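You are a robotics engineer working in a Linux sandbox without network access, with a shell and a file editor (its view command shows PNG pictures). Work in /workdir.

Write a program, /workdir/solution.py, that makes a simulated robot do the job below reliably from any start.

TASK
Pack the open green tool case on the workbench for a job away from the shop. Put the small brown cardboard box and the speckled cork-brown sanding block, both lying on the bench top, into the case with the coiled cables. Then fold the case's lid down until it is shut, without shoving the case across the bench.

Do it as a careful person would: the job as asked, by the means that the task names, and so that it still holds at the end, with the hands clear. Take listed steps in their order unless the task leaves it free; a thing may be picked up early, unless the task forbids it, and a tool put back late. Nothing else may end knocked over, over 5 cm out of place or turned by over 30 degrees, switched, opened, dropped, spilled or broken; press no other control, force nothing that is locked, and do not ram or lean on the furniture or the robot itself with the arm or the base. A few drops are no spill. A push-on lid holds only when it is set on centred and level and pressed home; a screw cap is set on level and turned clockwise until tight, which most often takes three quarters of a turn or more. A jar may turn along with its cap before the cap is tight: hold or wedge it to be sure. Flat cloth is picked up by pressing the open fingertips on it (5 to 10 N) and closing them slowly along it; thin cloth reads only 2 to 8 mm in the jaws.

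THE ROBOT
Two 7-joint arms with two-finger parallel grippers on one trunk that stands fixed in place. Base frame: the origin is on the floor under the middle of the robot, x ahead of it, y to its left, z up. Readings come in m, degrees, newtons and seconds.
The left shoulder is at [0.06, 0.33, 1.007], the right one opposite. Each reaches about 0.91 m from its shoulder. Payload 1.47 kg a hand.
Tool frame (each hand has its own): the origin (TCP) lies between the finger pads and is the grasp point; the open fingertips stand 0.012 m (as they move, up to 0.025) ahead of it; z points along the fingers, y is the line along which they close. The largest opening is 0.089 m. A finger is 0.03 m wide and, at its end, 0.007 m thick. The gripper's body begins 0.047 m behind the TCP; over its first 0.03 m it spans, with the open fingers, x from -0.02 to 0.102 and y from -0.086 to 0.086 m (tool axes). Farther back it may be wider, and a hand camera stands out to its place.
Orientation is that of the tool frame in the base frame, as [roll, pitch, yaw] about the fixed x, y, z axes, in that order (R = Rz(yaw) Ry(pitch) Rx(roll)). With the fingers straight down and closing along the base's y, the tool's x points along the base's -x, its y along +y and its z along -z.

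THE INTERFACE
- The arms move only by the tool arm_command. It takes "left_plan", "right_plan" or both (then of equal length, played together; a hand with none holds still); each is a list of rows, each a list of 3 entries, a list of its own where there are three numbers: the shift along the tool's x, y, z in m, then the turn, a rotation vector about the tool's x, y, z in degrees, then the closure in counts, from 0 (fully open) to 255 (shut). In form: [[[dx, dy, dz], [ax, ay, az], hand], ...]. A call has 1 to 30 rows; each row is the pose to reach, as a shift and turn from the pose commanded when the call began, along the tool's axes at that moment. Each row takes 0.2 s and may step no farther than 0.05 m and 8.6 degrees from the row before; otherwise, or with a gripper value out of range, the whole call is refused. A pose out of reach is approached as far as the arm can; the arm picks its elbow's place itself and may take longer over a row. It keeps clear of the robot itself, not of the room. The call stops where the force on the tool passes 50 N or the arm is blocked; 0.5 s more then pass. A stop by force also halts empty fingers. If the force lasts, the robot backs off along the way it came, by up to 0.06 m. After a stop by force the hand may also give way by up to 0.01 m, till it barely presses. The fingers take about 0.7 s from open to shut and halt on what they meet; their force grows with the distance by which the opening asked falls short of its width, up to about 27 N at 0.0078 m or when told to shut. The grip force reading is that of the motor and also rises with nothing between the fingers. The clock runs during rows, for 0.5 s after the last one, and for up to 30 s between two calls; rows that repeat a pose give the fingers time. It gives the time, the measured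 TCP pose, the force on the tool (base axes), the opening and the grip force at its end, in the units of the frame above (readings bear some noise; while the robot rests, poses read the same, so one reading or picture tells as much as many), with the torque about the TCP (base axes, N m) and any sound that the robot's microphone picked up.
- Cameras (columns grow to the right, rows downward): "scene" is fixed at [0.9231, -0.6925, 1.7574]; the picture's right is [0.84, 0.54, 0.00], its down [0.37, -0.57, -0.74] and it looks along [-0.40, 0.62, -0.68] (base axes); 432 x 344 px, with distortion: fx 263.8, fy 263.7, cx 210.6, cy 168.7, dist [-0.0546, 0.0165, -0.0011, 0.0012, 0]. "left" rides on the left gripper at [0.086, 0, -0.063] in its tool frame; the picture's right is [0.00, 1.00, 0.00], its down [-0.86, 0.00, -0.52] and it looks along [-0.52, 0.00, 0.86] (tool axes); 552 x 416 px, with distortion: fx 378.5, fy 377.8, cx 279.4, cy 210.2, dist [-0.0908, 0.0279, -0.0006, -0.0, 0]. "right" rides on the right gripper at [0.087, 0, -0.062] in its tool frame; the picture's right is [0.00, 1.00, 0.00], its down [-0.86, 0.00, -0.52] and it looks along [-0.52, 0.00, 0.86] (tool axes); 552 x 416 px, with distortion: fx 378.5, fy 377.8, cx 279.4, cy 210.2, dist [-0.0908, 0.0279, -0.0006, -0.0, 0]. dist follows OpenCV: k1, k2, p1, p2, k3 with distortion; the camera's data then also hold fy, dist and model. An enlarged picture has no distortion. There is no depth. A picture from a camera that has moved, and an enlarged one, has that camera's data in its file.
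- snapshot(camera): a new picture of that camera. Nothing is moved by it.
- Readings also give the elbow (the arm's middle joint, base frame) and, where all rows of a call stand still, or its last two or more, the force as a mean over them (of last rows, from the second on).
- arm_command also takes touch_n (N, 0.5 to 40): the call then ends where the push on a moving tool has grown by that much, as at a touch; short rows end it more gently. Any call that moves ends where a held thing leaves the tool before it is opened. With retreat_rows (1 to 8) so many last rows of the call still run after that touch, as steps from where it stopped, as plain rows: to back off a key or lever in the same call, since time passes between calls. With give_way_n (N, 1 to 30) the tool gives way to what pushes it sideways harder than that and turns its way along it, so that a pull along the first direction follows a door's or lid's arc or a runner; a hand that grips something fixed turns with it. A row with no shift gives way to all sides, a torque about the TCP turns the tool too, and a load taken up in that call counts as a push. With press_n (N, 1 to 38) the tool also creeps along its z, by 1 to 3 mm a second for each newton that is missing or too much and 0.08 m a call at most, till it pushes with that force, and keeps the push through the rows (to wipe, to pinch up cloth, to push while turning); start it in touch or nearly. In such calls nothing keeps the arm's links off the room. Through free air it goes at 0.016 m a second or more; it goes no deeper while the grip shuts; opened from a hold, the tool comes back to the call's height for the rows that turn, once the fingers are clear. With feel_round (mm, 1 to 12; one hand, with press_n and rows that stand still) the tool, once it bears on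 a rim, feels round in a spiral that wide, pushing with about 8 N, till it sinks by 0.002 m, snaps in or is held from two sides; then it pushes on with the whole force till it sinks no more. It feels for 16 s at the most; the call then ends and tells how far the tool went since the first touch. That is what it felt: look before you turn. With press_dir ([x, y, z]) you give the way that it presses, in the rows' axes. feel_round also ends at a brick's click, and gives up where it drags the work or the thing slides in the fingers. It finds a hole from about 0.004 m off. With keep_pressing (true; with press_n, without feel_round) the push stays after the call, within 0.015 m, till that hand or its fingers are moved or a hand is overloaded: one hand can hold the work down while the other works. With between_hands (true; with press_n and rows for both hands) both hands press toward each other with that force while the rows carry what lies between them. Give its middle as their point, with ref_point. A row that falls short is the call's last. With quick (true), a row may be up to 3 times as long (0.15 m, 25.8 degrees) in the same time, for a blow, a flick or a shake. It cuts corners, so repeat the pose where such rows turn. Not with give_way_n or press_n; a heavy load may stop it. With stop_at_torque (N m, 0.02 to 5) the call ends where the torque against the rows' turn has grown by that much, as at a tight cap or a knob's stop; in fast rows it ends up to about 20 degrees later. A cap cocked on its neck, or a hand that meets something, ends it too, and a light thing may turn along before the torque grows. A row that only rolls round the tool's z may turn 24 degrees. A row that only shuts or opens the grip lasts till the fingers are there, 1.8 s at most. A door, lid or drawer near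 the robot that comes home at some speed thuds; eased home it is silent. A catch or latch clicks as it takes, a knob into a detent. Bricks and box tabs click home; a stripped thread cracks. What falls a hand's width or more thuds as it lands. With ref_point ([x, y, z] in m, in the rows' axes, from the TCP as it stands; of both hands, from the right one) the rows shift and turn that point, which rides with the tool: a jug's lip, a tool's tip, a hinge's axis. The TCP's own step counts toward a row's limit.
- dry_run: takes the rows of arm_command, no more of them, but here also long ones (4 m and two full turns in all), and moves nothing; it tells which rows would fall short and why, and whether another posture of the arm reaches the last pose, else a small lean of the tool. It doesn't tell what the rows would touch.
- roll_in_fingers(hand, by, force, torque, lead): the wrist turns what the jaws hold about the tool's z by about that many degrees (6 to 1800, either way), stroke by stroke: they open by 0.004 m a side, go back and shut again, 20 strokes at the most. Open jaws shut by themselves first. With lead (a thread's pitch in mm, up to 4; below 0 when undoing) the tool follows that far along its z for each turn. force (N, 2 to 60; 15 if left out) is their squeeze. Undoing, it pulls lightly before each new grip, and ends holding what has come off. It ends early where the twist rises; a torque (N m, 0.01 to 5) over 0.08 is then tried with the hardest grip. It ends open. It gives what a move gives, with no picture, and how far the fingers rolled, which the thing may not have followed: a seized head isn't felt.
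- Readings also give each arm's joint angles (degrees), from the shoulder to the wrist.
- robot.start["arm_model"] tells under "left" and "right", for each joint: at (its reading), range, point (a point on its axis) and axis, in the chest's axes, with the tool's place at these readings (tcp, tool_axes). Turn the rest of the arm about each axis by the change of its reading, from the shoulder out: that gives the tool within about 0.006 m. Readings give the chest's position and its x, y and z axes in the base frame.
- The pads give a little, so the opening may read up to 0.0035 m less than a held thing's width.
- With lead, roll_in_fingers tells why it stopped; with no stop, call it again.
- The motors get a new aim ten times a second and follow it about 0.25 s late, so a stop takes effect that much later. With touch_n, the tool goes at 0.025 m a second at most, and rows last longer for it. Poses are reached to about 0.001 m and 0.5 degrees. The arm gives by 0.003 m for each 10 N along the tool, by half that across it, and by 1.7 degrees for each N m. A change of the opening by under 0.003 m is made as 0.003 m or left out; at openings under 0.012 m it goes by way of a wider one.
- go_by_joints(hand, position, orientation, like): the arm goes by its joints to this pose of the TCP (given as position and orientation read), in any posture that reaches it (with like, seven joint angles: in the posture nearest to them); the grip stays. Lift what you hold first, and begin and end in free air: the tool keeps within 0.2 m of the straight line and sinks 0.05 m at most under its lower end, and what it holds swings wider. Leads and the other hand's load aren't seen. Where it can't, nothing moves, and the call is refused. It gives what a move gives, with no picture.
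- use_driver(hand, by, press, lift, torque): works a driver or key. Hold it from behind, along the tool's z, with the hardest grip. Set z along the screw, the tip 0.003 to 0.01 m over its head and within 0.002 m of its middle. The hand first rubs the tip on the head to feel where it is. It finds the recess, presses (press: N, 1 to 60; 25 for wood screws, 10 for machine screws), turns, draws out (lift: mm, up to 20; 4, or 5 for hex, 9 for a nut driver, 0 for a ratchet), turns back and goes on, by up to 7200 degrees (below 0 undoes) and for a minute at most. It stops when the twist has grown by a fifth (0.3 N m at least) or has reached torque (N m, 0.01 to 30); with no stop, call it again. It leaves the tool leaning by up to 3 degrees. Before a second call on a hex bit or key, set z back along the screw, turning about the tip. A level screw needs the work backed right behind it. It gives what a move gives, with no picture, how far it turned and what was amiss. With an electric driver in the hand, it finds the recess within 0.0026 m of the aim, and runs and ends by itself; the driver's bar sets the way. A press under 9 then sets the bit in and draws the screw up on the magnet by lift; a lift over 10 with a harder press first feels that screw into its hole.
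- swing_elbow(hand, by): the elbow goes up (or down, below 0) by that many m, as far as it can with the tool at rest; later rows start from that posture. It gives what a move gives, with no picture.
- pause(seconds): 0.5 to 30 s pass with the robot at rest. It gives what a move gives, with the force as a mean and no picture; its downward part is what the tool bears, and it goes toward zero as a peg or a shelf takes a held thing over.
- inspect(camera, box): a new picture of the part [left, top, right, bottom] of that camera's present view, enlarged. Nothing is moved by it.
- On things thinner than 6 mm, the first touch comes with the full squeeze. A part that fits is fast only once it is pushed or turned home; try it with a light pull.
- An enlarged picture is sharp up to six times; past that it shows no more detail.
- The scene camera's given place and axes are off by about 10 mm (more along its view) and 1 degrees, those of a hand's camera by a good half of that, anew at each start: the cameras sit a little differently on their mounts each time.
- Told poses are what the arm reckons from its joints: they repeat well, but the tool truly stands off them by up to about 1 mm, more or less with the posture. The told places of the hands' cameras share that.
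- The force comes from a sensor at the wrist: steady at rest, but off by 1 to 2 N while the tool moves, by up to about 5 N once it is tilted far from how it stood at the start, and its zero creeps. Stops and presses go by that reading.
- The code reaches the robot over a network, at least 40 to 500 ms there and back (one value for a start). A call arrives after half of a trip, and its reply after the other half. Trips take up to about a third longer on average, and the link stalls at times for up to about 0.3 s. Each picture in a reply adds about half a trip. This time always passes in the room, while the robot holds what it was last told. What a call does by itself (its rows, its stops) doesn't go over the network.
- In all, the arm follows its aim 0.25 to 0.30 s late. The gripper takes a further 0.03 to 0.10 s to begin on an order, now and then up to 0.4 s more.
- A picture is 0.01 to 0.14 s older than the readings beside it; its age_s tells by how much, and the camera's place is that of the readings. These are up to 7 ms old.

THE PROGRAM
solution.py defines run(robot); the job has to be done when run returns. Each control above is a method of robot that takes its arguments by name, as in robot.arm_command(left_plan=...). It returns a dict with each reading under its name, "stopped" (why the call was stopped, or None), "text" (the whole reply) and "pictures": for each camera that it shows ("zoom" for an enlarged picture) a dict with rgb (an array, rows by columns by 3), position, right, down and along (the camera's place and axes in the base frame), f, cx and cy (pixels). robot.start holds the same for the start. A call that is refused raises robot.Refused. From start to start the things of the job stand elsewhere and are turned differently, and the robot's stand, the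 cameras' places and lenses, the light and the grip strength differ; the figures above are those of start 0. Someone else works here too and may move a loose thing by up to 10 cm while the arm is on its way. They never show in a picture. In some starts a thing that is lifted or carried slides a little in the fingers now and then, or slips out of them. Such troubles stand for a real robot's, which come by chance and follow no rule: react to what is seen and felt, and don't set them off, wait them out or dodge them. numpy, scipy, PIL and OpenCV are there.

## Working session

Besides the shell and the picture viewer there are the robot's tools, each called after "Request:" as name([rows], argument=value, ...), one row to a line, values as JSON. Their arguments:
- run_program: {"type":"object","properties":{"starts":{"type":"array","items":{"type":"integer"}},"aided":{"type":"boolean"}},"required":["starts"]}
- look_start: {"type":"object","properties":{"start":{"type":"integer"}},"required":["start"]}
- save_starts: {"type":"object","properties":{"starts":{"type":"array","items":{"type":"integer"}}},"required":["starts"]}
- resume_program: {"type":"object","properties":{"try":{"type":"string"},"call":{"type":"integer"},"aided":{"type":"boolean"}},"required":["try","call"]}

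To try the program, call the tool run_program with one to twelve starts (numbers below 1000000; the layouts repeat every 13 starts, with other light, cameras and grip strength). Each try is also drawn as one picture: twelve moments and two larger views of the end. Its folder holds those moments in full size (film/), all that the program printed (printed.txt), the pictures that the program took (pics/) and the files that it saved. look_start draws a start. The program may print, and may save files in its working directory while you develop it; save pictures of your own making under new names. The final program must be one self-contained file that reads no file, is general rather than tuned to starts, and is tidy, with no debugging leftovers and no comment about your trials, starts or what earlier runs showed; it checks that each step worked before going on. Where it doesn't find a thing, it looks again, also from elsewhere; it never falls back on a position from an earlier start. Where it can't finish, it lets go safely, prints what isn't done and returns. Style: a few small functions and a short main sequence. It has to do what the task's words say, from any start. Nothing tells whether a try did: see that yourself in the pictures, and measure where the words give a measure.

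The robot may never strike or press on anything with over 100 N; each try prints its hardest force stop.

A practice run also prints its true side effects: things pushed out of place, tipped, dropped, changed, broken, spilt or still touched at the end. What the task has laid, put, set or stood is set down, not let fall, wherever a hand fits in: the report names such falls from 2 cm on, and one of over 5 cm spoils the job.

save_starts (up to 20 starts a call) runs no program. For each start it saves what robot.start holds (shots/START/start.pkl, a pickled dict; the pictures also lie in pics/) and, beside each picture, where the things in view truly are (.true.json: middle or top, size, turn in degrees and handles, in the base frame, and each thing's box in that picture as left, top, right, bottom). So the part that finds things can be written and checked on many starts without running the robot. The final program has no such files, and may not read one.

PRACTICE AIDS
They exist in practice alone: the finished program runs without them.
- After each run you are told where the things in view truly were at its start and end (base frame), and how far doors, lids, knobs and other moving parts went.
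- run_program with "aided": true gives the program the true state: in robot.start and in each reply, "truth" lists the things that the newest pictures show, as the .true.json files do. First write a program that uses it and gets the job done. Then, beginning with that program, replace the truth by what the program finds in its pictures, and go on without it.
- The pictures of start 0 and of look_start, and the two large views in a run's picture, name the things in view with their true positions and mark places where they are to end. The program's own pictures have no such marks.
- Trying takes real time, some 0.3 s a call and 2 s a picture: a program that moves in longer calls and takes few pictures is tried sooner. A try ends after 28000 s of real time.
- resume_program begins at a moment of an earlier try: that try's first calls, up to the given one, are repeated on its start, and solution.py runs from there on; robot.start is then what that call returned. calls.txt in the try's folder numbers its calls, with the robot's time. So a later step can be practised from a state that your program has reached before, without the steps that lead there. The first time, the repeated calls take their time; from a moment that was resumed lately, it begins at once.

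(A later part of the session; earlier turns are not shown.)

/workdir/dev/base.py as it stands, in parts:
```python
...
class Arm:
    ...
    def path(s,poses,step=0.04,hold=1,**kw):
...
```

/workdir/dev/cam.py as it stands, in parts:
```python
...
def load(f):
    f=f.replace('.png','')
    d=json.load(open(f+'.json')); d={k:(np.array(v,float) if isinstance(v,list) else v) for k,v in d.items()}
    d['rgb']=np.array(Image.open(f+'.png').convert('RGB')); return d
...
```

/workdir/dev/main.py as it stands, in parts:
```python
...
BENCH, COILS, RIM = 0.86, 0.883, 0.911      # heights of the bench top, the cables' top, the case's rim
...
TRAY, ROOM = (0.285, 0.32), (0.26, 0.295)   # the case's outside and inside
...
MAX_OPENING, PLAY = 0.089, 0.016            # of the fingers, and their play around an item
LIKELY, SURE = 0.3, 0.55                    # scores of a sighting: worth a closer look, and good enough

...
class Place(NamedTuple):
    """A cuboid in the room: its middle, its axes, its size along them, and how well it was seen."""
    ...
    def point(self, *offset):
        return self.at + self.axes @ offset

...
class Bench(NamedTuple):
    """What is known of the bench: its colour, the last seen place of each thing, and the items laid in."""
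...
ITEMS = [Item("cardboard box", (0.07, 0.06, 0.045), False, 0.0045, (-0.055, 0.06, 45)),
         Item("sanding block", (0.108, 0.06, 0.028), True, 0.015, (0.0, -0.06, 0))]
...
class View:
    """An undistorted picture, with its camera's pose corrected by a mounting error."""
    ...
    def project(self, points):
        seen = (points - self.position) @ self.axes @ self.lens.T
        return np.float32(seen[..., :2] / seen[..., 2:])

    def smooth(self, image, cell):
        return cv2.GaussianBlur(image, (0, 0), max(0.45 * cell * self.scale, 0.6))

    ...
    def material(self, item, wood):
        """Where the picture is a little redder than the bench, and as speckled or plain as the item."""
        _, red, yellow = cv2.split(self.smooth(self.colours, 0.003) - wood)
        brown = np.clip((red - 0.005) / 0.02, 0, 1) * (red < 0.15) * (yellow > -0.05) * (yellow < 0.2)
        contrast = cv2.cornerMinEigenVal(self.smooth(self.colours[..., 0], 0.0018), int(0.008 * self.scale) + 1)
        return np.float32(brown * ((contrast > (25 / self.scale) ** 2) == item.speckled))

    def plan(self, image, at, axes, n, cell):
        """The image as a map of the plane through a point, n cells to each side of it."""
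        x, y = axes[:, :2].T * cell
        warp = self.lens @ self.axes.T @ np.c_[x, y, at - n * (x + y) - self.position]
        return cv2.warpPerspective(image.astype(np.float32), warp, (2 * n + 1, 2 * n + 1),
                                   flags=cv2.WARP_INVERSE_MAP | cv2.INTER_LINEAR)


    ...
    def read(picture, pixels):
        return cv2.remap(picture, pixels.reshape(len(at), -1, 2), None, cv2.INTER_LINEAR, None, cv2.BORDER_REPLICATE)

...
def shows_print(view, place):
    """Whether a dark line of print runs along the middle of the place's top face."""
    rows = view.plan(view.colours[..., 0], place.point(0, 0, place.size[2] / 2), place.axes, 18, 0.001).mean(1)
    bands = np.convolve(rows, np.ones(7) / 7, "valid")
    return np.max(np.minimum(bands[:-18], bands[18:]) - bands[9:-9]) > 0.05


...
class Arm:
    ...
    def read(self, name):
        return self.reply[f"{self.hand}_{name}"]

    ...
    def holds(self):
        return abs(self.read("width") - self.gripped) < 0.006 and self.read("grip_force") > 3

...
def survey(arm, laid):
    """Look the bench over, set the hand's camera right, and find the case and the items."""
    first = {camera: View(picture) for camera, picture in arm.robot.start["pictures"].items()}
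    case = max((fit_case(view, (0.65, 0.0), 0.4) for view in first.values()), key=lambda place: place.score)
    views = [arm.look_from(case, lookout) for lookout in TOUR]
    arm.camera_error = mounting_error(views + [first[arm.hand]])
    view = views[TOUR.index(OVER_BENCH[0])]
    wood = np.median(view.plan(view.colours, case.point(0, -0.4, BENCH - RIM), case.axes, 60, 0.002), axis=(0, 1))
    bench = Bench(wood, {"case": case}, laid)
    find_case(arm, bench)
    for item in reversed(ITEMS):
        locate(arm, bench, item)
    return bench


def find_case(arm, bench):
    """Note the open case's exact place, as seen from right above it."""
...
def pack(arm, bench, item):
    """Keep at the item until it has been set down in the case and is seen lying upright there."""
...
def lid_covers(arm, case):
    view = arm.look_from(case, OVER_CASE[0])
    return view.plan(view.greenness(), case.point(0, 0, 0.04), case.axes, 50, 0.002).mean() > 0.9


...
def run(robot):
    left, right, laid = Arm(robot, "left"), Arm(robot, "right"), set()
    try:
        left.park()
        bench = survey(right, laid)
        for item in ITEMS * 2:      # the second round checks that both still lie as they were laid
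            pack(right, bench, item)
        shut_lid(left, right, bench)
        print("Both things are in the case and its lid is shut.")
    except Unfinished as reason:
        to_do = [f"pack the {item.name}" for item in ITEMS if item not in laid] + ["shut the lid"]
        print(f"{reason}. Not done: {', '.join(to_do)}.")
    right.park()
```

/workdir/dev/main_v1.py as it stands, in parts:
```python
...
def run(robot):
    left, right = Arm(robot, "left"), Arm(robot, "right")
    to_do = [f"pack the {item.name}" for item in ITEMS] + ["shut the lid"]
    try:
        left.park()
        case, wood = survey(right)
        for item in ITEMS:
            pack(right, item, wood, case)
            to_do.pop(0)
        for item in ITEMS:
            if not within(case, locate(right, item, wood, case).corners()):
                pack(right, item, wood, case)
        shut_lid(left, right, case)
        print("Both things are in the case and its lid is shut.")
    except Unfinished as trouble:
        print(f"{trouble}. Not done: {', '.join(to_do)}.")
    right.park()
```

```bash
cd /workdir && python - <<'E'
s=open('dev/main.py').read()
def rep(old,new):
    global s
    assert s.count(old)==1,(s.count(old),old)
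    s=s.replace(old,new)
rep('return abs(self.read("width") - self.gripped) < 0.006 and','return -0.006 < self.read("width") - self.gripped < 0.012 and')
rep("LIKELY, SURE = 0.3, 0.55","LIKELY, SURE = 0.3, 0.5 ")
rep('''        for item in ITEMS * 2:      # the second round checks that both still lie as they were laid
            pack(right, bench, item)
''','''        for _ in range(2):      # the second round checks that all still lies as it was laid
            find_case(right, bench)
            for item in ITEMS:
                pack(right, bench, item)
''')
rep('''    find_case(arm, bench)
    for item in reversed(ITEMS):
        locate''','''    for item in ITEMS:
        locate''')
open('dev/main.py','w').write(s)
E
sed -n '/^def survey/,$p' dev/main.py
```

```text
def survey(arm, laid):
    """Look the bench over, set the hand's camera right, and find the case and the items."""
    first = {camera: View(picture) for camera, picture in arm.robot.start["pictures"].items()}
    case = max((fit_case(view, (0.65, 0.0), 0.4) for view in first.values()), key=lambda place: place.score)
    views = [arm.look_from(case, lookout) for lookout in TOUR]
    arm.camera_error = mounting_error(views + [first[arm.hand]])
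    view = views[TOUR.index(OVER_BENCH[0])]
    wood = np.median(view.plan(view.colours, case.point(0, -0.4, BENCH - RIM), case.axes, 60, 0.002), axis=(0, 1))
    bench = Bench(wood, {"case": case}, laid)
    for item in ITEMS:
        locate(arm, bench, item)
    return bench


def find_case(arm, bench):
    """Note the open case's exact place, as seen from right above it."""
    for lookout in OVER_CASE * 2:
        seen = fit_case(arm.look_from(bench.case, lookout), bench.case.at, 0.2)
        overhead = np.linalg.norm(seen.at - bench.case.at) < 0.05
        if seen.score > 0.25:
            bench.places["case"] = seen
        if seen.score > 0.4 and overhead:
            return
    raise Unfinished("I can't make out the open case")


def leads(arm, bench, item):
    """Points where the item may lie: its last known place, then what shows from each lookout."""
    if item in bench.places:
        yield bench.places[item].at
    for lookout in (OVER_BENCH + OVER_CASE) * 2:
        best = sightings(arm.look_from(bench.case, lookout), item, bench.wood)[0]
        if best.score > LIKELY:
            yield best.at


def locate(arm, bench, item):
    """Note the item's place, as seen from above and from the side."""
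    for lead in leads(arm, bench, item):
        above = arm.look_at(bench.case, lead)
        guesses = sightings(above, item, bench.wood)
        if guesses[0].score > LIKELY:
            aslant = arm.look_at(bench.case, guesses[0].at, (0, -0.42, 0))
            place = find_item([above, aslant], item, bench.wood, guesses)
            if place.score > SURE:
                bench.places[item] = place
                return place
    raise Unfinished(f"I can't find the {item.name}")


def find_top(arm, bench, item):
    """Note which way up the box has fallen, from where its print is."""
    place = bench.places[item].topped((-0.1, -0.3, 1))
    view = arm.look_at(bench.case, place.at, 0.55 * place.axes[:, 2])
    bench.places[item] = place if shows_print(view, place) else place.renamed(FLIP)


def take(arm, bench, item, held, lean):
    """Come down on the item, looking once more on the way, and grip it; tells whether it is held."""
    high, low, home = approach(held, lean)
    arm.opening, before = held.size[1] + PLAY, arm.view
    if not (arm.move(high) and arm.move(low, touch_n=5)):
        return False
    seen = fit_item([before, arm.look()], item, bench.wood, [held], 0.15)
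    if seen.score < 0.42 or np.linalg.norm(seen.at - held.at) > 0.012:
        return False
    arm.move(home, touch_n=5)
    return near(arm.pose, home, 0.01, 5) and arm.grip(held.size[1], item.squeeze)


def set_down(arm, place, lean):
    """Lower the held item till it is borne; tells whether it was still in the fingers then."""
    if arm.holds() and arm.move(hand_at(place.lifted(0.03), lean), step=0.02):
        arm.move(hand_at(place.lifted(-0.02), lean), step=0.004, touch_n=3)
    return arm.holds()


def carry(arm, case, held, lean, target):
    """Bring the held item to the target, or else put it back; tells whether it was set down there."""
    path = route(case, held, lean, target)
    if arm.move(*path, step=0.025):
        return set_down(arm, target, lean)
    if arm.holds() and arm.move(path[0], step=0.025):
        set_down(arm, held, lean)
    return False


def stowed(case, place):
    return within(case, place.corners()) and place.corners()[:, 2].max() < CARRY


def pack(arm, bench, item):
    """Keep at the item until it has been set down in the case and is seen lying upright there."""
    failed = []
    for attempt in range(10):
        place = locate(arm, bench, item)
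        if item in bench.laid and stowed(bench.case, place) and place.axes[2, 2] > 0.96:
            return
        bench.laid.discard(item)
        if attempt and not item.speckled:
            find_top(arm, bench, item)
        held, lean, target = choose_grip(arm, bench, item, failed)
        taken = take(arm, bench, item, held, lean)
        if taken and carry(arm, bench.case, held, lean, target):
            if within(bench.case, target.at):
                bench.laid.add(item)
        elif arm.holds() or not taken:
            failed.append(hand_at(held, lean))
        bench.places[item] = target._replace(at=np.r_[arm.pose[0][:2], target.at[2]])
        arm.let_go()
        if item not in bench.laid:
            arm.park()
            find_case(arm, bench)
    if not stowed(bench.case, locate(arm, bench, item)):
        raise Unfinished(f"I can't get the {item.name} into the case")
    bench.laid.add(item)


def at_knob(case, opened, back=0.0):
    """The pose that pinches the knob of the lid open by that angle, or so far behind that along the fingers."""
    lid = case.axes @ turn("x", -opened)
    R = lid @ facing(-90, 10)
    return case.point(*HINGE) + lid @ KNOB - back * R[:, 2], R


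def fold_lid(arm, case, opened):
    """Pinch the lid's knob, lead it round the hinge and ease it home; tells whether it came all the way."""
    arm.opening = 2 * KNOB_WIDTH
    if arm.move(at_knob(case, opened, 0.065)):
        arm.move(at_knob(case, opened), touch_n=4)
        if arm.grip(KNOB_WIDTH, 0.01) and arm.move(*[at_knob(case, by) for by in range(opened - 3, 3, -3)]):
            arm.move(at_knob(case, -0.8), step=0.003, touch_n=4)
    home = arm.holds() and arm.pose[0][2] < at_knob(case, 0.8)[0][2]
    arm.let_go()
    arm.park()
    return home


def lid_covers(arm, case):
    view = arm.look_from(case, OVER_CASE[0])
    return view.plan(view.greenness(), case.point(0, 0, 0.04), case.axes, 50, 0.002).mean() > 0.9


def shut_lid(left, right, bench):
    """Keep at the lid until it has been felt to come home and is seen to cover the case."""
    covered = False
    for _ in range(3):
        if not covered:
            find_case(right, bench)
        right.park()
        home = fold_lid(left, bench.case, 0 if covered else LID_OPEN)
        covered = lid_covers(right, bench.case)
        if home and covered:
            return
    raise Unfinished("I can't get the lid all the way down")


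def run(robot):
    left, right, laid = Arm(robot, "left"), Arm(robot, "right"), set()
    try:
        left.park()
        bench = survey(right, laid)
        for _ in range(2):      # the second round checks that all still lies as it was laid
            find_case(right, bench)
            for item in ITEMS:
                pack(right, bench, item)
        shut_lid(left, right, bench)
        print("Both things are in the case and its lid is shut.")
    except Unfinished as reason:
        to_do = [f"pack the {item.name}" for item in ITEMS if item not in laid] + ["shut the lid"]
        print(f"{reason}. Not done: {', '.join(to_do)}.")
    right.park()
```

```bash
cd /workdir && python - <<'E'
s=open('dev/main.py').read()
old='''    bench = Bench(wood, {"case": case}, laid)
    for item in ITEMS:
'''
new='''    bench = Bench(wood, {"case": case}, laid)
    find_case(arm, bench)
    for item in ITEMS:
'''
assert old in s
open('dev/main.py','w').write(s.replace(old,new))
E
cat dev/main.py dev/debug_tail.py > solution.py
cat > dev/stats.py <<'E'
import sys,re
for d in sys.argv[1:]:
    L=open(d+'/log.txt').read().splitlines()
    sc=lambda pat:[float(l.rsplit('s',1)[1]) for l in L if re.search(pat,l)]
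    rng=lambda v:'%.2f-%.2f'%(min(v),max(v)) if v else '-'
    low=[float(l.rsplit('s',1)[1]) for a,l in zip(L,L[1:]) if 'fit_item' in l and 'fit_item' not in a and 'sightings' not in a and re.search(r' 0\.0(76|86)\d* ',a)]
    ev=[]
    for l in L:
        if 'left the tool' in l: ev.append('slip')
        elif re.search(r'take.*False',l): ev.append('take!')
        elif 'DRY False' in l: ev.append('dry!')
        elif 'False None' in l: ev.append('short')
        elif re.search(r'fold_lid.*False|lid_covers.*False|shows_print.*False',l): ev.append(l.split()[0]+'!')
        elif re.search('thud|crack',l): ev.append(l.split()[-1])
        elif ' False ' in l and 'changed by as' not in l and 'left the tool' not in l: ev.append('STOP')
    grips=[l.split()[-1] for a,l in zip(L[1:],L) if re.search(r'take.*True',a)]
    print(d[5:],'box',rng(sc(r"locate.*box")),'blk',rng(sc(r"locate.*block")),'low',[round(x,2) for x in low],'case',rng(sc('fit_case')[3:]),'first',max(sc('fit_case')[:3]),'grip',grips,ev)
E
```

```text
(no output)
```

Request:
run_program(starts=[26,27,28,29,30,31,32,33,34,35,36,37], aided=true)

```text
start 26: the program ran to its end; ended at 206 s after 106 calls; force stops 0; side effects: none; picture: runs/020_start26/film.png
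truly, at the start (base frame, m): cardboard box middle [0.691, -0.45, 0.882], turned -171.0 degrees; small tool case top [0.64, 0.085, 0.868], turned 0.0 degrees; sanding block middle [0.581, -0.283, 0.875], turned -175.0 degrees; small tool case lid middle [0.64, 0.316, 1.071], turned to 105.0 degrees (shut 0.0, open 105.0)
truly, at the end (base frame, m): cardboard box middle [0.592, 0.151, 0.905], turned -135.0 degrees; small tool case top [0.641, 0.085, 0.868], turned 0.0 degrees; sanding block middle [0.641, 0.026, 0.898], turned 179.0 degrees; small tool case lid middle [0.641, 0.075, 0.942], turned to -0.0 degrees (shut 0.0, open 105.0)
truly, parts that move: small tool case lid turns from 0 (shut) to 105 (open) degrees: 105 at the start, -0 to 105 on the way, -0 at the end; small tool case left latch slides from 0 (shut) to 23 (open) mm: 23 at the start, 23 to 23 on the way, 23 at the end; small tool case right latch slides from 0 (shut) to 23 (open) mm: 23 at the start, 23 to 23 on the way, 23 at the end; battery tester test key slides from 0 (shut) to 3 (open) mm: -0 at the start, -0 to -0 on the way, -0 at the end; battery charger drain key slides from 0 (shut) to 3 (open) mm: -0 at the start, -0 to -0 on the way, -0 at the end; cordless driver trigger slides from 0 (shut) to 8 (open) mm: -0 at the start, -0 to -0 on the way, -0 at the end; bench drawer marked drivers slides from 0 (shut) to 464 (open) mm: 0 at the start, 0 to 0 on the way, 0 at the end; hot air gun trigger slides from 0 (shut) to 9 (open) mm: -0 at the start, -0 to -0 on the way, -0 at the end
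Both things are in the case and its lid is shut.

start 27: the program ran to its end; ended at 233 s after 139 calls; force stops 0; side effects: none; picture: runs/020_start27/film.png
truly, at the start (base frame, m): cardboard box middle [0.509, -0.327, 0.882], turned 97.0 degrees; small tool case top [0.59, 0.035, 0.868], turned 0.0 degrees; sanding block middle [0.622, -0.442, 0.875], turned -121.0 degrees; small tool case lid middle [0.59, 0.266, 1.071], turned to 105.0 degrees (shut 0.0, open 105.0)
truly, at the end (base frame, m): cardboard box middle [0.535, 0.094, 0.905], turned 45.0 degrees; small tool case top [0.59, 0.035, 0.868], turned 0.0 degrees; sanding block middle [0.622, -0.442, 0.875], turned -121.0 degrees; small tool case lid middle [0.59, 0.266, 1.071], turned to 105.0 degrees (shut 0.0, open 105.0); small tool case left latch middle [0.498, -0.145, 0.905], slid to 0.023 (shut 0.0, open 0.023); rechargeable battery middle [0.739, -0.313, 0.884], turned -90.0 degrees; rechargeable battery middle [0.738, -0.283, 0.884], turned -90.0 degrees
truly, parts that move: small tool case lid turns from 0 (shut) to 105 (open) degrees: 105 at the start, 105 to 105 on the way, 105 at the end; small tool case left latch slides from 0 (shut) to 23 (open) mm: 23 at the start, 23 to 23 on the way, 23 at the end; small tool case right latch slides from 0 (shut) to 23 (open) mm: 23 at the start, 23 to 23 on the way, 23 at the end; battery tester test key slides from 0 (shut) to 3 (open) mm: -0 at the start, -0 to -0 on the way, -0 at the end; battery charger drain key slides from 0 (shut) to 3 (open) mm: -0 at the start, -0 to -0 on the way, -0 at the end; cordless driver trigger slides from 0 (shut) to 8 (open) mm: -0 at the start, -0 to -0 on the way, -0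 at the end; bench drawer marked drivers slides from 0 (shut) to 464 (open) mm: 0 at the start, 0 to 0 on the way, 0 at the end; hot air gun trigger slides from 0 (shut) to 9 (open) mm: -0 at the start, -0 to -0 on the way, -0 at the end
I can't find the cardboard box. Not done: pack the sanding block, shut the lid.

start 28: the program ran to its end; ended at 191 s after 94 calls; force stops 0; side effects: none; picture: runs/020_start28/film.png
truly, at the start (base frame, m): cardboard box middle [0.592, -0.301, 0.882], turned 80.0 degrees; small tool case top [0.69, 0.085, 0.868], turned 0.0 degrees; sanding block middle [0.721, -0.21, 0.875], turned 27.0 degrees; small tool case lid middle [0.69, 0.316, 1.071], turned to 105.0 degrees (shut 0.0, open 105.0)
truly, at the end (base frame, m): cardboard box middle [0.637, 0.146, 0.905], turned 44.0 degrees; small tool case top [0.691, 0.086, 0.868], turned 0.0 degrees; sanding block middle [0.69, 0.026, 0.898], turned 0.0 degrees; small tool case lid middle [0.691, 0.076, 0.942], turned to -0.0 degrees (shut 0.0, open 105.0)
truly, parts that move: small tool case lid turns from 0 (shut) to 105 (open) degrees: 105 at the start, -0 to 105 on the way, -0 at the end; small tool case left latch slides from 0 (shut) to 23 (open) mm: 23 at the start, 23 to 23 on the way, 23 at the end; small tool case right latch slides from 0 (shut) to 23 (open) mm: 23 at the start, 23 to 23 on the way, 23 at the end; battery tester test key slides from 0 (shut) to 3 (open) mm: -0 at the start, -0 to -0 on the way, -0 at the end; battery charger drain key slides from 0 (shut) to 3 (open) mm: -0 at the start, -0 to -0 on the way, -0 at the end; bench drawer marked drivers slides from 0 (shut) to 464 (open) mm: 0 at the start, 0 to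 0 on the way, 0 at the end; hot air gun trigger slides from 0 (shut) to 9 (open) mm: -0 at the start, -0 to -0 on the way, -0 at the end
Both things are in the case and its lid is shut.

start 29: the program ran to its end; ended at 211 s after 109 calls; force stops 0; side effects: none; picture: runs/020_start29/film.png
truly, at the start (base frame, m): cardboard box middle [0.601, -0.196, 0.882], turned -170.0 degrees; small tool case top [0.64, 0.085, 0.868], turned 0.0 degrees; sanding block middle [0.659, -0.341, 0.875], turned 91.0 degrees; small tool case lid middle [0.64, 0.316, 1.071], turned to 105.0 degrees (shut 0.0, open 105.0)
truly, at the end (base frame, m): cardboard box middle [0.585, 0.144, 0.905], turned -136.0 degrees; small tool case top [0.639, 0.083, 0.868], turned 0.0 degrees; sanding block middle [0.64, 0.023, 0.898], turned -1.0 degrees; small tool case lid middle [0.639, 0.073, 0.942], turned to -0.0 degrees (shut 0.0, open 105.0)
truly, parts that move: small tool case lid turns from 0 (shut) to 105 (open) degrees: 105 at the start, 0 to 105 on the way, -0 at the end; small tool case left latch slides from 0 (shut) to 23 (open) mm: 23 at the start, 23 to 23 on the way, 23 at the end; small tool case right latch slides from 0 (shut) to 23 (open) mm: 23 at the start, 23 to 23 on the way, 23 at the end; battery tester test key slides from 0 (shut) to 3 (open) mm: -0 at the start, -0 to -0 on the way, -0 at the end; battery charger drain key slides from 0 (shut) to 3 (open) mm: -0 at the start, -0 to -0 on the way, -0 at the end; bench drawer marked drivers slides from 0 (shut) to 464 (open) mm: 0 at the start, 0 to 0 on the way, 0 at the end; hot air gun trigger slides from 0 (shut) to 9 (open) mm: -0 at the start, -0 to -0 on the way,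 -0 at the end
Both things are in the case and its lid is shut.

start 30: the program ran to its end; ended at 236 s after 127 calls; force stops 0; side effects: none; picture: runs/020_start30/film.png
truly, at the start (base frame, m): cardboard box middle [0.574, -0.186, 0.882], turned 29.0 degrees; small tool case top [0.64, 0.085, 0.868], turned 0.0 degrees; sanding block middle [0.63, -0.474, 0.875], turned 33.0 degrees; small tool case lid middle [0.64, 0.316, 1.071], turned to 105.0 degrees (shut 0.0, open 105.0)
truly, at the end (base frame, m): cardboard box middle [0.587, 0.146, 0.905], turned 45.0 degrees; small tool case top [0.639, 0.084, 0.868], turned -1.0 degrees; sanding block middle [0.637, 0.024, 0.898], turned -1.0 degrees; small tool case lid middle [0.639, 0.074, 0.942], turned to -0.0 degrees (shut 0.0, open 105.0)
truly, parts that move: small tool case lid turns from 0 (shut) to 105 (open) degrees: 105 at the start, 0 to 105 on the way, -0 at the end; small tool case left latch slides from 0 (shut) to 23 (open) mm: 23 at the start, 23 to 23 on the way, 23 at the end; small tool case right latch slides from 0 (shut) to 23 (open) mm: 23 at the start, 23 to 23 on the way, 23 at the end; battery tester test key slides from 0 (shut) to 3 (open) mm: -0 at the start, -0 to -0 on the way, -0 at the end; battery charger drain key slides from 0 (shut) to 3 (open) mm: -0 at the start, -0 to -0 on the way, -0 at the end; bench drawer marked drivers slides from 0 (shut) to 464 (open) mm: 0 at the start, 0 to 0 on the way, 0 at the end; hot air gun trigger slides from 0 (shut) to 9 (open) mm: -0 at the start, -0 to -0 on the way, -0 at the end; cordless driver trigger slides from 0 (shut) to 8 (open) mm: -0 at the start, -0 to -0 on the way, -0 at the end
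Both things are in the case and its lid is shut.

start 31: the program ran to its end; ended at 177 s after 93 calls; force stops 0; side effects: none; picture: runs/020_start31/film.png
truly, at the start (base frame, m): cardboard box middle [0.614, -0.393, 0.882], turned 127.0 degrees; small tool case top [0.59, 0.085, 0.868], turned 0.0 degrees; sanding block middle [0.66, -0.208, 0.875], turned 59.0 degrees; small tool case lid middle [0.59, 0.316, 1.071], turned to 105.0 degrees (shut 0.0, open 105.0)
truly, at the end (base frame, m): cardboard box middle [0.532, 0.142, 0.905], turned 135.0 degrees; small tool case top [0.588, 0.084, 0.868], turned 0.0 degrees; sanding block middle [0.589, 0.022, 0.898], turned 0.0 degrees; small tool case lid middle [0.588, 0.074, 0.942], turned to -0.0 degrees (shut 0.0, open 105.0)
truly, parts that move: small tool case lid turns from 0 (shut) to 105 (open) degrees: 105 at the start, -0 to 105 on the way, -0 at the end; small tool case left latch slides from 0 (shut) to 23 (open) mm: 23 at the start, 23 to 23 on the way, 23 at the end; small tool case right latch slides from 0 (shut) to 23 (open) mm: 23 at the start, 23 to 23 on the way, 23 at the end; battery tester test key slides from 0 (shut) to 3 (open) mm: -0 at the start, -0 to -0 on the way, -0 at the end; battery charger drain key slides from 0 (shut) to 3 (open) mm: -0 at the start, -0 to -0 on the way, -0 at the end; cordless driver trigger slides from 0 (shut) to 8 (open) mm: -0 at the start, -0 to -0 on the way, -0 at the end; bench drawer marked drivers slides from 0 (shut) to 464 (open) mm: 0 at the start, 0 to 0 on the way, 0 at the end; hot air gun trigger slides from 0 (shut) to 9 (open) mm: -0 at the start, -0 to -0 on the way, -0 at the end
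Both things are in the case and its lid is shut.

start 32: the program ran to its end; ended at 205 s after 94 calls; force stops 0; side effects: none; picture: runs/020_start32/film.png
truly, at the start (base frame, m): cardboard box middle [0.585, -0.33, 0.882], turned 122.0 degrees; small tool case top [0.64, 0.085, 0.868], turned 0.0 degrees; sanding block middle [0.684, -0.372, 0.875], turned -84.0 degrees; small tool case lid middle [0.64, 0.316, 1.071], turned to 105.0 degrees (shut 0.0, open 105.0)
truly, at the end (base frame, m): cardboard box middle [0.583, 0.146, 0.905], turned 135.0 degrees; small tool case top [0.639, 0.086, 0.868], turned 0.0 degrees; sanding block middle [0.639, 0.027, 0.898], turned 179.0 degrees; small tool case lid middle [0.639, 0.076, 0.942], turned to -0.0 degrees (shut 0.0, open 105.0)
truly, parts that move: small tool case lid turns from 0 (shut) to 105 (open) degrees: 105 at the start, -0 to 105 on the way, -0 at the end; small tool case left latch slides from 0 (shut) to 23 (open) mm: 23 at the start, 23 to 23 on the way, 23 at the end; small tool case right latch slides from 0 (shut) to 23 (open) mm: 23 at the start, 23 to 23 on the way, 23 at the end; battery tester test key slides from 0 (shut) to 3 (open) mm: -0 at the start, -0 to -0 on the way, -0 at the end; battery charger drain key slides from 0 (shut) to 3 (open) mm: -0 at the start, -0 to -0 on the way, -0 at the end; bench drawer marked drivers slides from 0 (shut) to 464 (open) mm: 0 at the start, 0 to 0 on the way, 0 at the end; hot air gun trigger slides from 0 (shut) to 9 (open) mm: -0 at the start, -0 to -0 on the way, -0 at the end
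Both things are in the case and its lid is shut.

start 33: the program ran to its end; ended at 226 s after 113 calls; force stops 0; side effects: none; picture: runs/020_start33/film.png
truly, at the start (base frame, m): cardboard box middle [0.685, -0.436, 0.882], turned -29.0 degrees; small tool case top [0.64, 0.035, 0.868], turned 0.0 degrees; sanding block middle [0.533, -0.43, 0.875], turned 103.0 degrees; small tool case lid middle [0.64, 0.266, 1.071], turned to 105.0 degrees (shut 0.0, open 105.0)
truly, at the end (base frame, m): cardboard box middle [0.586, 0.093, 0.905], turned 45.0 degrees; small tool case top [0.64, 0.034, 0.868], turned 0.0 degrees; sanding block middle [0.639, -0.027, 0.898], turned -1.0 degrees; small tool case lid middle [0.64, 0.024, 0.942], turned to -0.0 degrees (shut 0.0, open 105.0); small tool case left latch middle [0.548, -0.146, 0.905], slid to 0.023 (shut 0.0, open 0.023)
truly, parts that move: small tool case lid turns from 0 (shut) to 105 (open) degrees: 105 at the start, -0 to 105 on the way, -0 at the end; small tool case left latch slides from 0 (shut) to 23 (open) mm: 23 at the start, 23 to 23 on the way, 23 at the end; small tool case right latch slides from 0 (shut) to 23 (open) mm: 23 at the start, 23 to 23 on the way, 23 at the end; battery tester test key slides from 0 (shut) to 3 (open) mm: -0 at the start, -0 to -0 on the way, -0 at the end; battery charger drain key slides from 0 (shut) to 3 (open) mm: -0 at the start, -0 to -0 on the way, -0 at the end; cordless driver trigger slides from 0 (shut) to 8 (open) mm: -0 at the start, -0 to -0 on the way, -0 at the end; bench drawer marked drivers slides from 0 (shut) to 464 (open) mm: 0 at the start, 0 to 0 on the way, 0 at the end; hot air gun trigger slides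 from 0 (shut) to 9 (open) mm: -0 at the start, -0 to -0 on the way, -0 at the end
Both things are in the case and its lid is shut.

start 34: the program ran to its end; ended at 177 s after 93 calls; force stops 0; side effects: none; picture: runs/020_start34/film.png
truly, at the start (base frame, m): cardboard box middle [0.683, -0.293, 0.882], turned 90.0 degrees; small tool case top [0.64, 0.035, 0.868], turned 0.0 degrees; sanding block middle [0.747, -0.433, 0.875], turned -149.0 degrees; small tool case lid middle [0.64, 0.266, 1.071], turned to 105.0 degrees (shut 0.0, open 105.0)
truly, at the end (base frame, m): cardboard box middle [0.584, 0.094, 0.905], turned 45.0 degrees; small tool case top [0.639, 0.034, 0.868], turned 0.0 degrees; sanding block middle [0.641, -0.026, 0.898], turned 180.0 degrees; small tool case lid middle [0.639, 0.024, 0.942], turned to -0.0 degrees (shut 0.0, open 105.0); small tool case left latch middle [0.548, -0.146, 0.905], slid to 0.023 (shut 0.0, open 0.023)
truly, parts that move: small tool case lid turns from 0 (shut) to 105 (open) degrees: 105 at the start, -0 to 105 on the way, -0 at the end; small tool case left latch slides from 0 (shut) to 23 (open) mm: 23 at the start, 23 to 23 on the way, 23 at the end; small tool case right latch slides from 0 (shut) to 23 (open) mm: 23 at the start, 23 to 23 on the way, 23 at the end; battery tester test key slides from 0 (shut) to 3 (open) mm: -0 at the start, -0 to -0 on the way, -0 at the end; battery charger drain key slides from 0 (shut) to 3 (open) mm: -0 at the start, -0 to -0 on the way, -0 at the end; cordless driver trigger slides from 0 (shut) to 8 (open) mm: -0 at the start, -0 to -0 on the way, -0 at the end; bench drawer marked drivers slides from 0 (shut) to 464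 (open) mm: 0 at the start, 0 to 0 on the way, 0 at the end; hot air gun trigger slides from 0 (shut) to 9 (open) mm: -0 at the start, -0 to -0 on the way, -0 at the end
Both things are in the case and its lid is shut.

start 35: the program ran to its end; ended at 265 s after 139 calls; force stops 0; side effects: none; picture: runs/020_start35/film.png
truly, at the start (base frame, m): cardboard box middle [0.672, -0.335, 0.882], turned 137.0 degrees; small tool case top [0.59, 0.135, 0.868], turned 0.0 degrees; sanding block middle [0.487, -0.169, 0.875], turned -89.0 degrees; small tool case lid middle [0.59, 0.366, 1.071], turned to 105.0 degrees (shut 0.0, open 105.0)
truly, at the end (base frame, m): cardboard box middle [0.535, 0.196, 0.905], turned 135.0 degrees; small tool case top [0.59, 0.136, 0.868], turned -1.0 degrees; sanding block middle [0.588, 0.075, 0.898], turned 179.0 degrees; small tool case lid middle [0.59, 0.126, 0.942], turned to -0.0 degrees (shut 0.0, open 105.0); orange-banded battery pack middle [0.732, -0.55, 0.885], turned -90.0 degrees
truly, parts that move: small tool case lid turns from 0 (shut) to 105 (open) degrees: 105 at the start, -0 to 105 on the way, -0 at the end; small tool case left latch slides from 0 (shut) to 23 (open) mm: 23 at the start, 23 to 23 on the way, 23 at the end; small tool case right latch slides from 0 (shut) to 23 (open) mm: 23 at the start, 23 to 23 on the way, 23 at the end; battery tester test key slides from 0 (shut) to 3 (open) mm: -0 at the start, -0 to -0 on the way, -0 at the end; battery charger drain key slides from 0 (shut) to 3 (open) mm: -0 at the start, -0 to -0 on the way, -0 at the end; cordless driver trigger slides from 0 (shut) to 8 (open) mm: -0 at the start, -0 to -0 on the way,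 -0 at the end; bench drawer marked drivers slides from 0 (shut) to 464 (open) mm: 0 at the start, 0 to 0 on the way, 0 at the end; hot air gun trigger slides from 0 (shut) to 9 (open) mm: -0 at the start, -0 to -0 on the way, -0 at the end
Both things are in the case and its lid is shut.

start 36: the program ran to its end; ended at 193 s after 95 calls; force stops 0; side effects: none; picture: runs/020_start36/film.png
truly, at the start (base frame, m): cardboard box middle [0.607, -0.406, 0.882], turned -178.0 degrees; small tool case top [0.59, 0.085, 0.868], turned 0.0 degrees; sanding block middle [0.551, -0.213, 0.875], turned -60.0 degrees; small tool case lid middle [0.59, 0.316, 1.071], turned to 105.0 degrees (shut 0.0, open 105.0)
truly, at the end (base frame, m): cardboard box middle [0.533, 0.146, 0.905], turned -135.0 degrees; small tool case top [0.588, 0.085, 0.868], turned 0.0 degrees; sanding block middle [0.586, 0.024, 0.898], turned 180.0 degrees; small tool case lid middle [0.588, 0.075, 0.942], turned to -0.0 degrees (shut 0.0, open 105.0)
truly, parts that move: small tool case lid turns from 0 (shut) to 105 (open) degrees: 105 at the start, -0 to 105 on the way, -0 at the end; small tool case left latch slides from 0 (shut) to 23 (open) mm: 23 at the start, 23 to 23 on the way, 23 at the end; small tool case right latch slides from 0 (shut) to 23 (open) mm: 23 at the start, 23 to 23 on the way, 23 at the end; battery tester test key slides from 0 (shut) to 3 (open) mm: -0 at the start, -0 to -0 on the way, -0 at the end; battery charger drain key slides from 0 (shut) to 3 (open) mm: -0 at the start, -0 to -0 on the way, -0 at the end; bench drawer marked drivers slides from 0 (shut) to 464 (open) mm: 0 at the start, 0 to 0 on the way, 0 at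 the end; hot air gun trigger slides from 0 (shut) to 9 (open) mm: -0 at the start, -0 to -0 on the way, -0 at the end
Both things are in the case and its lid is shut.

start 37: the program ran to its end; ended at 212 s after 108 calls; force stops 0; side effects: none; picture: runs/020_start37/film.png
truly, at the start (base frame, m): cardboard box middle [0.594, -0.144, 0.882], turned 117.0 degrees; small tool case top [0.64, 0.135, 0.868], turned 0.0 degrees; sanding block middle [0.656, -0.399, 0.875], turned 18.0 degrees; small tool case lid middle [0.64, 0.366, 1.071], turned to 105.0 degrees (shut 0.0, open 105.0)
truly, at the end (base frame, m): cardboard box middle [0.585, 0.191, 0.905], turned 44.0 degrees; small tool case top [0.639, 0.132, 0.868], turned 0.0 degrees; sanding block middle [0.637, 0.07, 0.898], turned -1.0 degrees; small tool case lid middle [0.639, 0.122, 0.942], turned to -0.0 degrees (shut 0.0, open 105.0)
truly, parts that move: small tool case lid turns from 0 (shut) to 105 (open) degrees: 105 at the start, -0 to 105 on the way, -0 at the end; small tool case left latch slides from 0 (shut) to 23 (open) mm: 23 at the start, 23 to 23 on the way, 23 at the end; small tool case right latch slides from 0 (shut) to 23 (open) mm: 23 at the start, 23 to 23 on the way, 23 at the end; battery tester test key slides from 0 (shut) to 3 (open) mm: -0 at the start, -0 to -0 on the way, -0 at the end; battery charger drain key slides from 0 (shut) to 3 (open) mm: -0 at the start, -0 to -0 on the way, -0 at the end; bench drawer marked drivers slides from 0 (shut) to 464 (open) mm: 0 at the start, 0 to 0 on the way, 0 at the end; hot air gun trigger slides from 0 (shut) to 9 (open) mm: -0 at the start, -0 to -0 on the way, -0 at the end
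Both things are in the case and its lid is shut.
```

```bash
cd /workdir && python dev/stats.py runs/020_start*
```

```text
020_start26 box 0.69-0.80 blk 0.77-0.98 low [0.72] case 0.59-0.72 first 0.37 grip ['12.0', '23.9'] ['take!']
020_start27 box 0.68-0.71 blk 0.82-0.82 low [0.64, 0.69] case 0.67-0.69 first 0.37 grip ['10.3', '9.9'] ['slip']
020_start28 box 0.68-0.73 blk 0.75-0.97 low [0.74, 0.78] case 0.63-0.76 first 0.37 grip ['8.8', '27.6'] []
020_start29 box 0.63-0.72 blk 0.79-0.93 low [0.21, 0.72] case 0.61-0.74 first 0.35 grip ['10.2', '28.5'] ['take!']
020_start30 box 0.63-0.77 blk 0.72-0.95 low [] case 0.59-0.70 first 0.38 grip ['12.7', '27.5', '27.4', '28.0'] ['slip', 'slip']
020_start31 box 0.64-0.78 blk 0.78-0.94 low [0.69, 0.82] case 0.57-0.74 first 0.37 grip ['14.0', '27.9'] []
020_start32 box 0.67-0.72 blk 0.84-0.97 low [0.83] case 0.61-0.76 first 0.39 grip ['7.4', '21.1'] []
020_start33 box 0.63-0.76 blk 0.76-0.94 low [0.67, 0.78] case 0.61-0.74 first 0.38 grip ['9.6', '9.5', '23.7'] ['slip']
020_start34 box 0.67-0.74 blk 0.75-0.96 low [0.66, 0.77] case 0.62-0.73 first 0.38 grip ['8.6', '22.9'] []
020_start35 box 0.66-0.82 blk 0.80-0.95 low [0.21, 0.68] case 0.56-0.70 first 0.39 grip ['8.6', '21.9', '22.2'] ['take!', 'take!', 'slip']
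020_start36 box 0.66-0.82 blk 0.81-0.98 low [0.75, 0.81] case 0.60-0.74 first 0.35 grip ['10.6', '27.7'] []
020_start37 box 0.65-0.76 blk 0.73-0.96 low [0.26, 0.63, 0.77] case 0.57-0.68 first 0.29 grip ['13.6', '27.9'] ['take!']
```

```bash
cd /workdir && grep -v " right \[" runs/020_start27/log.txt | sed 's/, /,/g; s/cardboard //' | cut -c1-120 | sed -n '18,62p'; ls runs/020_start27/pics/*.png | sed 's/.*\///' | tr '\n' ' '
```

```text
    sightings ['box'] [0.507,-0.327,0.888] h95 z[0.0,0.0,1.0] [70,60,45] s0.68
    fit_item ['box'] [0.508,-0.327,0.883] h96 z[-0.0,-0.0,1.0] [70,60,45] s0.68
    fit_item ['box'] [0.511,-0.326,0.883] h95 z[-0.0,-0.0,1.0] [70,60,45] s0.68
    locate ['box'] [0.508,-0.327,0.883] h96 z[-0.0,-0.0,1.0] [70,60,45] s0.68
    DRY True
    choose_grip ['box'] [0.508,-0.327,0.883] h96 z[-0.0,-0.0,1.0] [70,60,45] s0.68 lean 20 -> [0.534,0.093,0.906]
    fit_item ['box'] [0.508,-0.327,0.883] h97 z[-0.0,-0.0,1.0] [70,60,45] s0.64
    take ['box'] True
    carry [] False
    fit_case [] [0.589,0.033,0.911] h-0 z[0.0,0.0,1.0] [285,320,0] s0.69
    sightings ['box'] [0.541,-0.279,0.888] h95 z[0.0,0.0,1.0] [70,60,45] s0.68
    fit_item ['box'] [0.541,-0.278,0.883] h92 z[0.0,-0.0,1.0] [70,60,45] s0.71
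    fit_item ['box'] [0.541,-0.278,0.883] h92 z[0.0,-0.0,1.0] [70,60,45] s0.71
    locate ['box'] [0.541,-0.278,0.883] h92 z[0.0,-0.0,1.0] [70,60,45] s0.71
    shows_print [] True
    DRY True
    choose_grip ['box'] [0.541,-0.278,0.883] h92 z[0.0,-0.0,1.0] [70,60,45] s0.71 lean 20 -> [0.534,0.093,0.906]
    fit_item ['box'] [0.54,-0.281,0.883] h93 z[0.0,0.0,1.0] [70,60,45] s0.69
    take ['box'] True
    carry [] True
    sightings ['box'] [0.535,0.091,0.888] h45 z[0.0,0.0,1.0] [70,60,45] s0.37
    fit_item ['box'] [0.534,0.093,0.904] h45 z[0.0,-0.0,1.0] [70,60,45] s0.47
    fit_item ['box'] [0.535,0.093,0.905] h45 z[0.0,-0.0,1.0] [70,60,45] s0.47
    sightings ['box'] [0.694,-0.198,0.9] h105 z[0.26,-0.97,0.0] [70,60,45] s0.51
    sightings ['box'] [0.77,-0.313,0.888] h120 z[0.0,0.0,1.0] [70,60,45] s0.52
    fit_item ['box'] [0.774,-0.312,0.89] h-99 z[-0.99,-0.16,-0.0] [70,60,45] s0.23
    fit_item ['box'] [0.768,-0.289,0.898] h6 z[-0.21,-0.3,0.93] [70,60,45] s0.26
    sightings ['box'] [0.692,-0.174,0.9] h110 z[0.34,-0.94,0.0] [70,60,45] s0.45
    sightings ['box'] [0.76,-0.269,0.9] h170 z[0.98,-0.17,0.0] [70,60,45] s0.52
    fit_item ['box'] [0.761,-0.295,0.883] h-7 z[-0.0,-0.0,1.0] [70,60,45] s0.27
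    fit_item ['box'] [0.767,-0.283,0.902] h5 z[-0.15,-0.7,0.7] [70,60,45] s0.28
    sightings ['box'] [0.676,-0.745,0.888] h100 z[0.0,0.0,1.0] [70,60,45] s0.52
    sightings ['box'] [0.687,-0.746,0.895] h-0 z[-0.97,-0.26,0.0] [70,60,45] s0.56
    fit_item ['box'] [0.798,-0.708,0.885] h95 z[-0.0,0.0,1.0] [70,60,45] s0.40
    fit_item ['box'] [0.798,-0.715,0.883] h92 z[0.0,0.0,1.0] [70,60,45] s0.41
    sightings ['box'] [0.533,0.096,0.888] h45 z[0.0,0.0,1.0] [70,60,45] s0.80
    sightings ['box'] [0.536,0.091,0.888] h45 z[0.0,0.0,1.0] [70,60,45] s0.41
    fit_item ['box'] [0.533,0.094,0.903] h46 z[0.0,-0.0,1.0] [70,60,45] s0.48
    fit_item ['box'] [0.534,0.094,0.904] h46 z[0.0,-0.0,1.0] [70,60,45] s0.49
    sightings ['box'] [0.533,0.097,0.888] h45 z[0.0,0.0,1.0] [70,60,45] s0.81
    sightings ['box'] [0.535,0.092,0.888] h45 z[0.0,0.0,1.0] [70,60,45] s0.45
    fit_item ['box'] [0.534,0.093,0.904] h47 z[0.0,-0.0,1.0] [70,60,45] s0.48
    fit_item ['box'] [0.535,0.094,0.904] h47 z[0.0,-0.0,1.0] [70,60,45] s0.48
    sightings ['box'] [0.538,0.088,0.895] h-0 z[-0.82,0.57,0.0] [70,60,45] s0.68
    sightings ['box'] [0.536,0.091,0.888] h45 z[0.0,0.0,1.0] [70,60,45] s0.39
000_left.png 000_right.png 000_scene.png 004_right.png 007_right.png 009_right.png 012_right.png 014_right.png 017_right.png 019_right.png 022_right.png 024_right.png 026_right.png 029_right.png 031_right.png 033_right.png 037_right.png 039_right.png 042_right.png 047_right.png 058_right.png 060_right.png 063_right.png 065_right.png 070_right.png 082_right.png 084_right.png 087_right.png 089_right.png 091_right.png 094_right.png 096_right.png 098_right.png 101_right.png 103_right.png 105_right.png 108_right.png 110_right.png 112_right.png 115_right.png 117_right.png 119_right.png 122_right.png 124_right.png 126_right.png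 129_right.png 131_right.png 133_right.png 136_right.png 138_right.png 140_right.png 142_right.png 145_right.png 147_right.png 149_right.png 152_right.png 154_right.png 156_right.png 158_right.png 160_right.png 163_right.png 165_right.png 167_right.png 
```

```bash
cd /workdir && cat dev/ts.py | head -30; cat runs/020_start27/pics/082_right.json; grep mounting runs/020_start27/log.txt; cat > dev/load.py <<'E'
import sys,json,glob,re,os; sys.path.insert(0,'/workdir/dev')
import numpy as np, cv2
from PIL import Image
from main import *
def err(run): return np.array(json.loads(re.search(r'mounting_error \[\] (\[.*\])',open(run+'/log.txt').read()).group(1)))
def view(f,e=np.zeros(6)):
    d=json.load(open(f[:-4]+'.json')); d['rgb']=np.array(Image.open(f).convert('RGB')); d.setdefault('f',d.get('fx')); return View(d,e)
def rights(run): return sorted(glob.glob(run+'/pics/*_right.png'))
def case_of(run):
    l=[l for l in open(run+'/log.txt') if 'fit_case' in l][3]; at=np.array(json.loads(re.search(r'\[\] (\[.*?\])',l).group(1))); return Place(at,np.eye(3),np.r_[TRAY,0])
def wood_of(run):
    c=case_of(run); v=view(rights(run)[5],err(run)); return np.median(v.plan(v.colours,c.point(0,-0.4,BENCH-RIM),c.axes,60,0.002),axis=(0,1))
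E
python - <<'E'
import sys; sys.path.insert(0,'/workdir/dev')
from load import *
r='/workdir/runs/020_start27'; e=err(r); w=wood_of(r); print(w)
rows=[]
for n in ('063','082','084'):
    v=view(f'{r}/pics/{n}_right.png',e); m=v.material(ITEMS[0],w)
    rows.append(np.hstack([v.rgb,np.dstack([m*255]*3).astype(np.uint8)]))
    p=np.array([0.535,0.094,0.928]) if n!='063' else np.array([0.541,-0.278,0.905]); u=v.project(p[None])[0].astype(int)
    c=v.smooth(v.colours,0.003)-w
    for d in ((0,0),(-30,0),(30,0),(0,30),(0,-30)): print(n,d,c[u[1]+d[1],u[0]+d[0]].round(3),m[u[1]+d[1],u[0]+d[0]])
Image.fromarray(np.vstack(rows)).resize((828,936)).save('/tmp/a.png')
E
```

```text
import sys,glob,pickle,time,importlib,os
sys.path.insert(0,'/workdir/dev')
M=importlib.import_module(os.environ.get('M','new_top')); globals().update(vars(M)); __name__=sys.argv[1] if len(sys.argv)>1 else 'lib'
def draw(view, place, colour=(0,255,0)):
    im = view.rgb[..., ::-1].copy(); half = place.size / 2; eye = place.local(view.position)
    for e in EDGES:
        if (eye * e > half).any():
            a, b = view.project(place.at + np.array([(e + s * (e == 0)) * half for s in (-1, 1)]) @ place.axes.T)
            cv2.line(im, tuple(int(x*16) for x in a), tuple(int(x*16) for x in b), colour, 1, cv2.LINE_AA, 4)
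    return im
def samples():
    for f in sorted(glob.glob('/workdir/runs/014_*/drops.pkl')):
        for d in pickle.load(open(f,'rb')):
            t=[t for s in d['shots'] for t in (s[1] or []) if t['name']==d['item']][0]
            yield f.split('/')[-2][9:]+d['item'][:1], [i for i in ITEMS if i.name==d['item']][0], [View(s[0],d['error']) for s in d['shots']], d['wood'], d['case'], t
def partner(views,t):
    ok=[v for v in views if (abs(v.project(np.array(t['centre']))-[276,190])<[200,140]).all()]
    return max(ok,key=lambda v:np.linalg.norm(v.position-views[1].position))
def both(views,item,wood,g):
    a,b=fit_item(views,item,wood,g,0.25),fit_item(views,item,wood,also_leaning(g),1.0)
    print('[%.2f %.2f]'%(a.score,b.score),end=' ')
    return a if a.score*1.02>b.score else b
def inkiness(view, place):
    rows = view.plan(view.colours[..., 0], place.point(0, 0, place.size[2] / 2), place.axes, 18, 0.001).mean(1)
    return -np.convolve(rows, np.repeat([-1, 2, -1], 7) / 14, "valid").min()
def inks(views,p):
    out=[]
    for v in views:
        q=p if p.local(v.position)[2]>0 else p.renamed(turn('x',180).round())
        e=q.local(v.position)-[0,0,q.size[2]/2]
{"position": [0.535, 0.0931, 1.1772], "right": [0.3415, -0.9399, -0.0023], "down": [-0.9399, -0.3415, -0.0004], "along": [-0.0003, 0.0023, -1.0], "f": 378.5, "cx": 279.4, "cy": 210.2, "fy": 377.8, "dist": [-0.0908, 0.0279, -0.0006, -0.0, 0], "model": "radial", "age_s": 0.028}    mounting_error [] [-0.00224, 0.00344, 0.00223, 0.00223, -0.00265, -0.00163]
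[4.8987546  0.21315396 0.35829532]
063 (0, 0) [-0.29   0.008 -0.058] 0.0
063 (-30, 0) [-0.106  0.04   0.016] 1.0
063 (30, 0) [-0.15   0.047  0.029] 1.0
063 (0, 30) [-0.117  0.037  0.012] 1.0
063 (0, -30) [-0.136  0.04   0.022] 1.0
082 (0, 0) [-0.135 -0.007 -0.056] 0.0
082 (-30, 0) [0.126 0.006 0.002] 0.03948412
082 (30, 0) [0.002 0.021 0.028] 0.8196963
082 (0, 30) [0.119 0.005 0.006] 0.019446528
082 (0, -30) [0.057 0.009 0.009] 0.17615609
084 (0, 0) [-0.09  -0.018 -0.074] 0.0
084 (-30, 0) [0.088 0.007 0.014] 0.11303178
084 (30, 0) [0.077 0.014 0.027] 0.45212263
084 (0, 30) [0.115 0.006 0.003] 0.07021702
084 (0, -30) [0.062 0.008 0.007] 0.16215794
```

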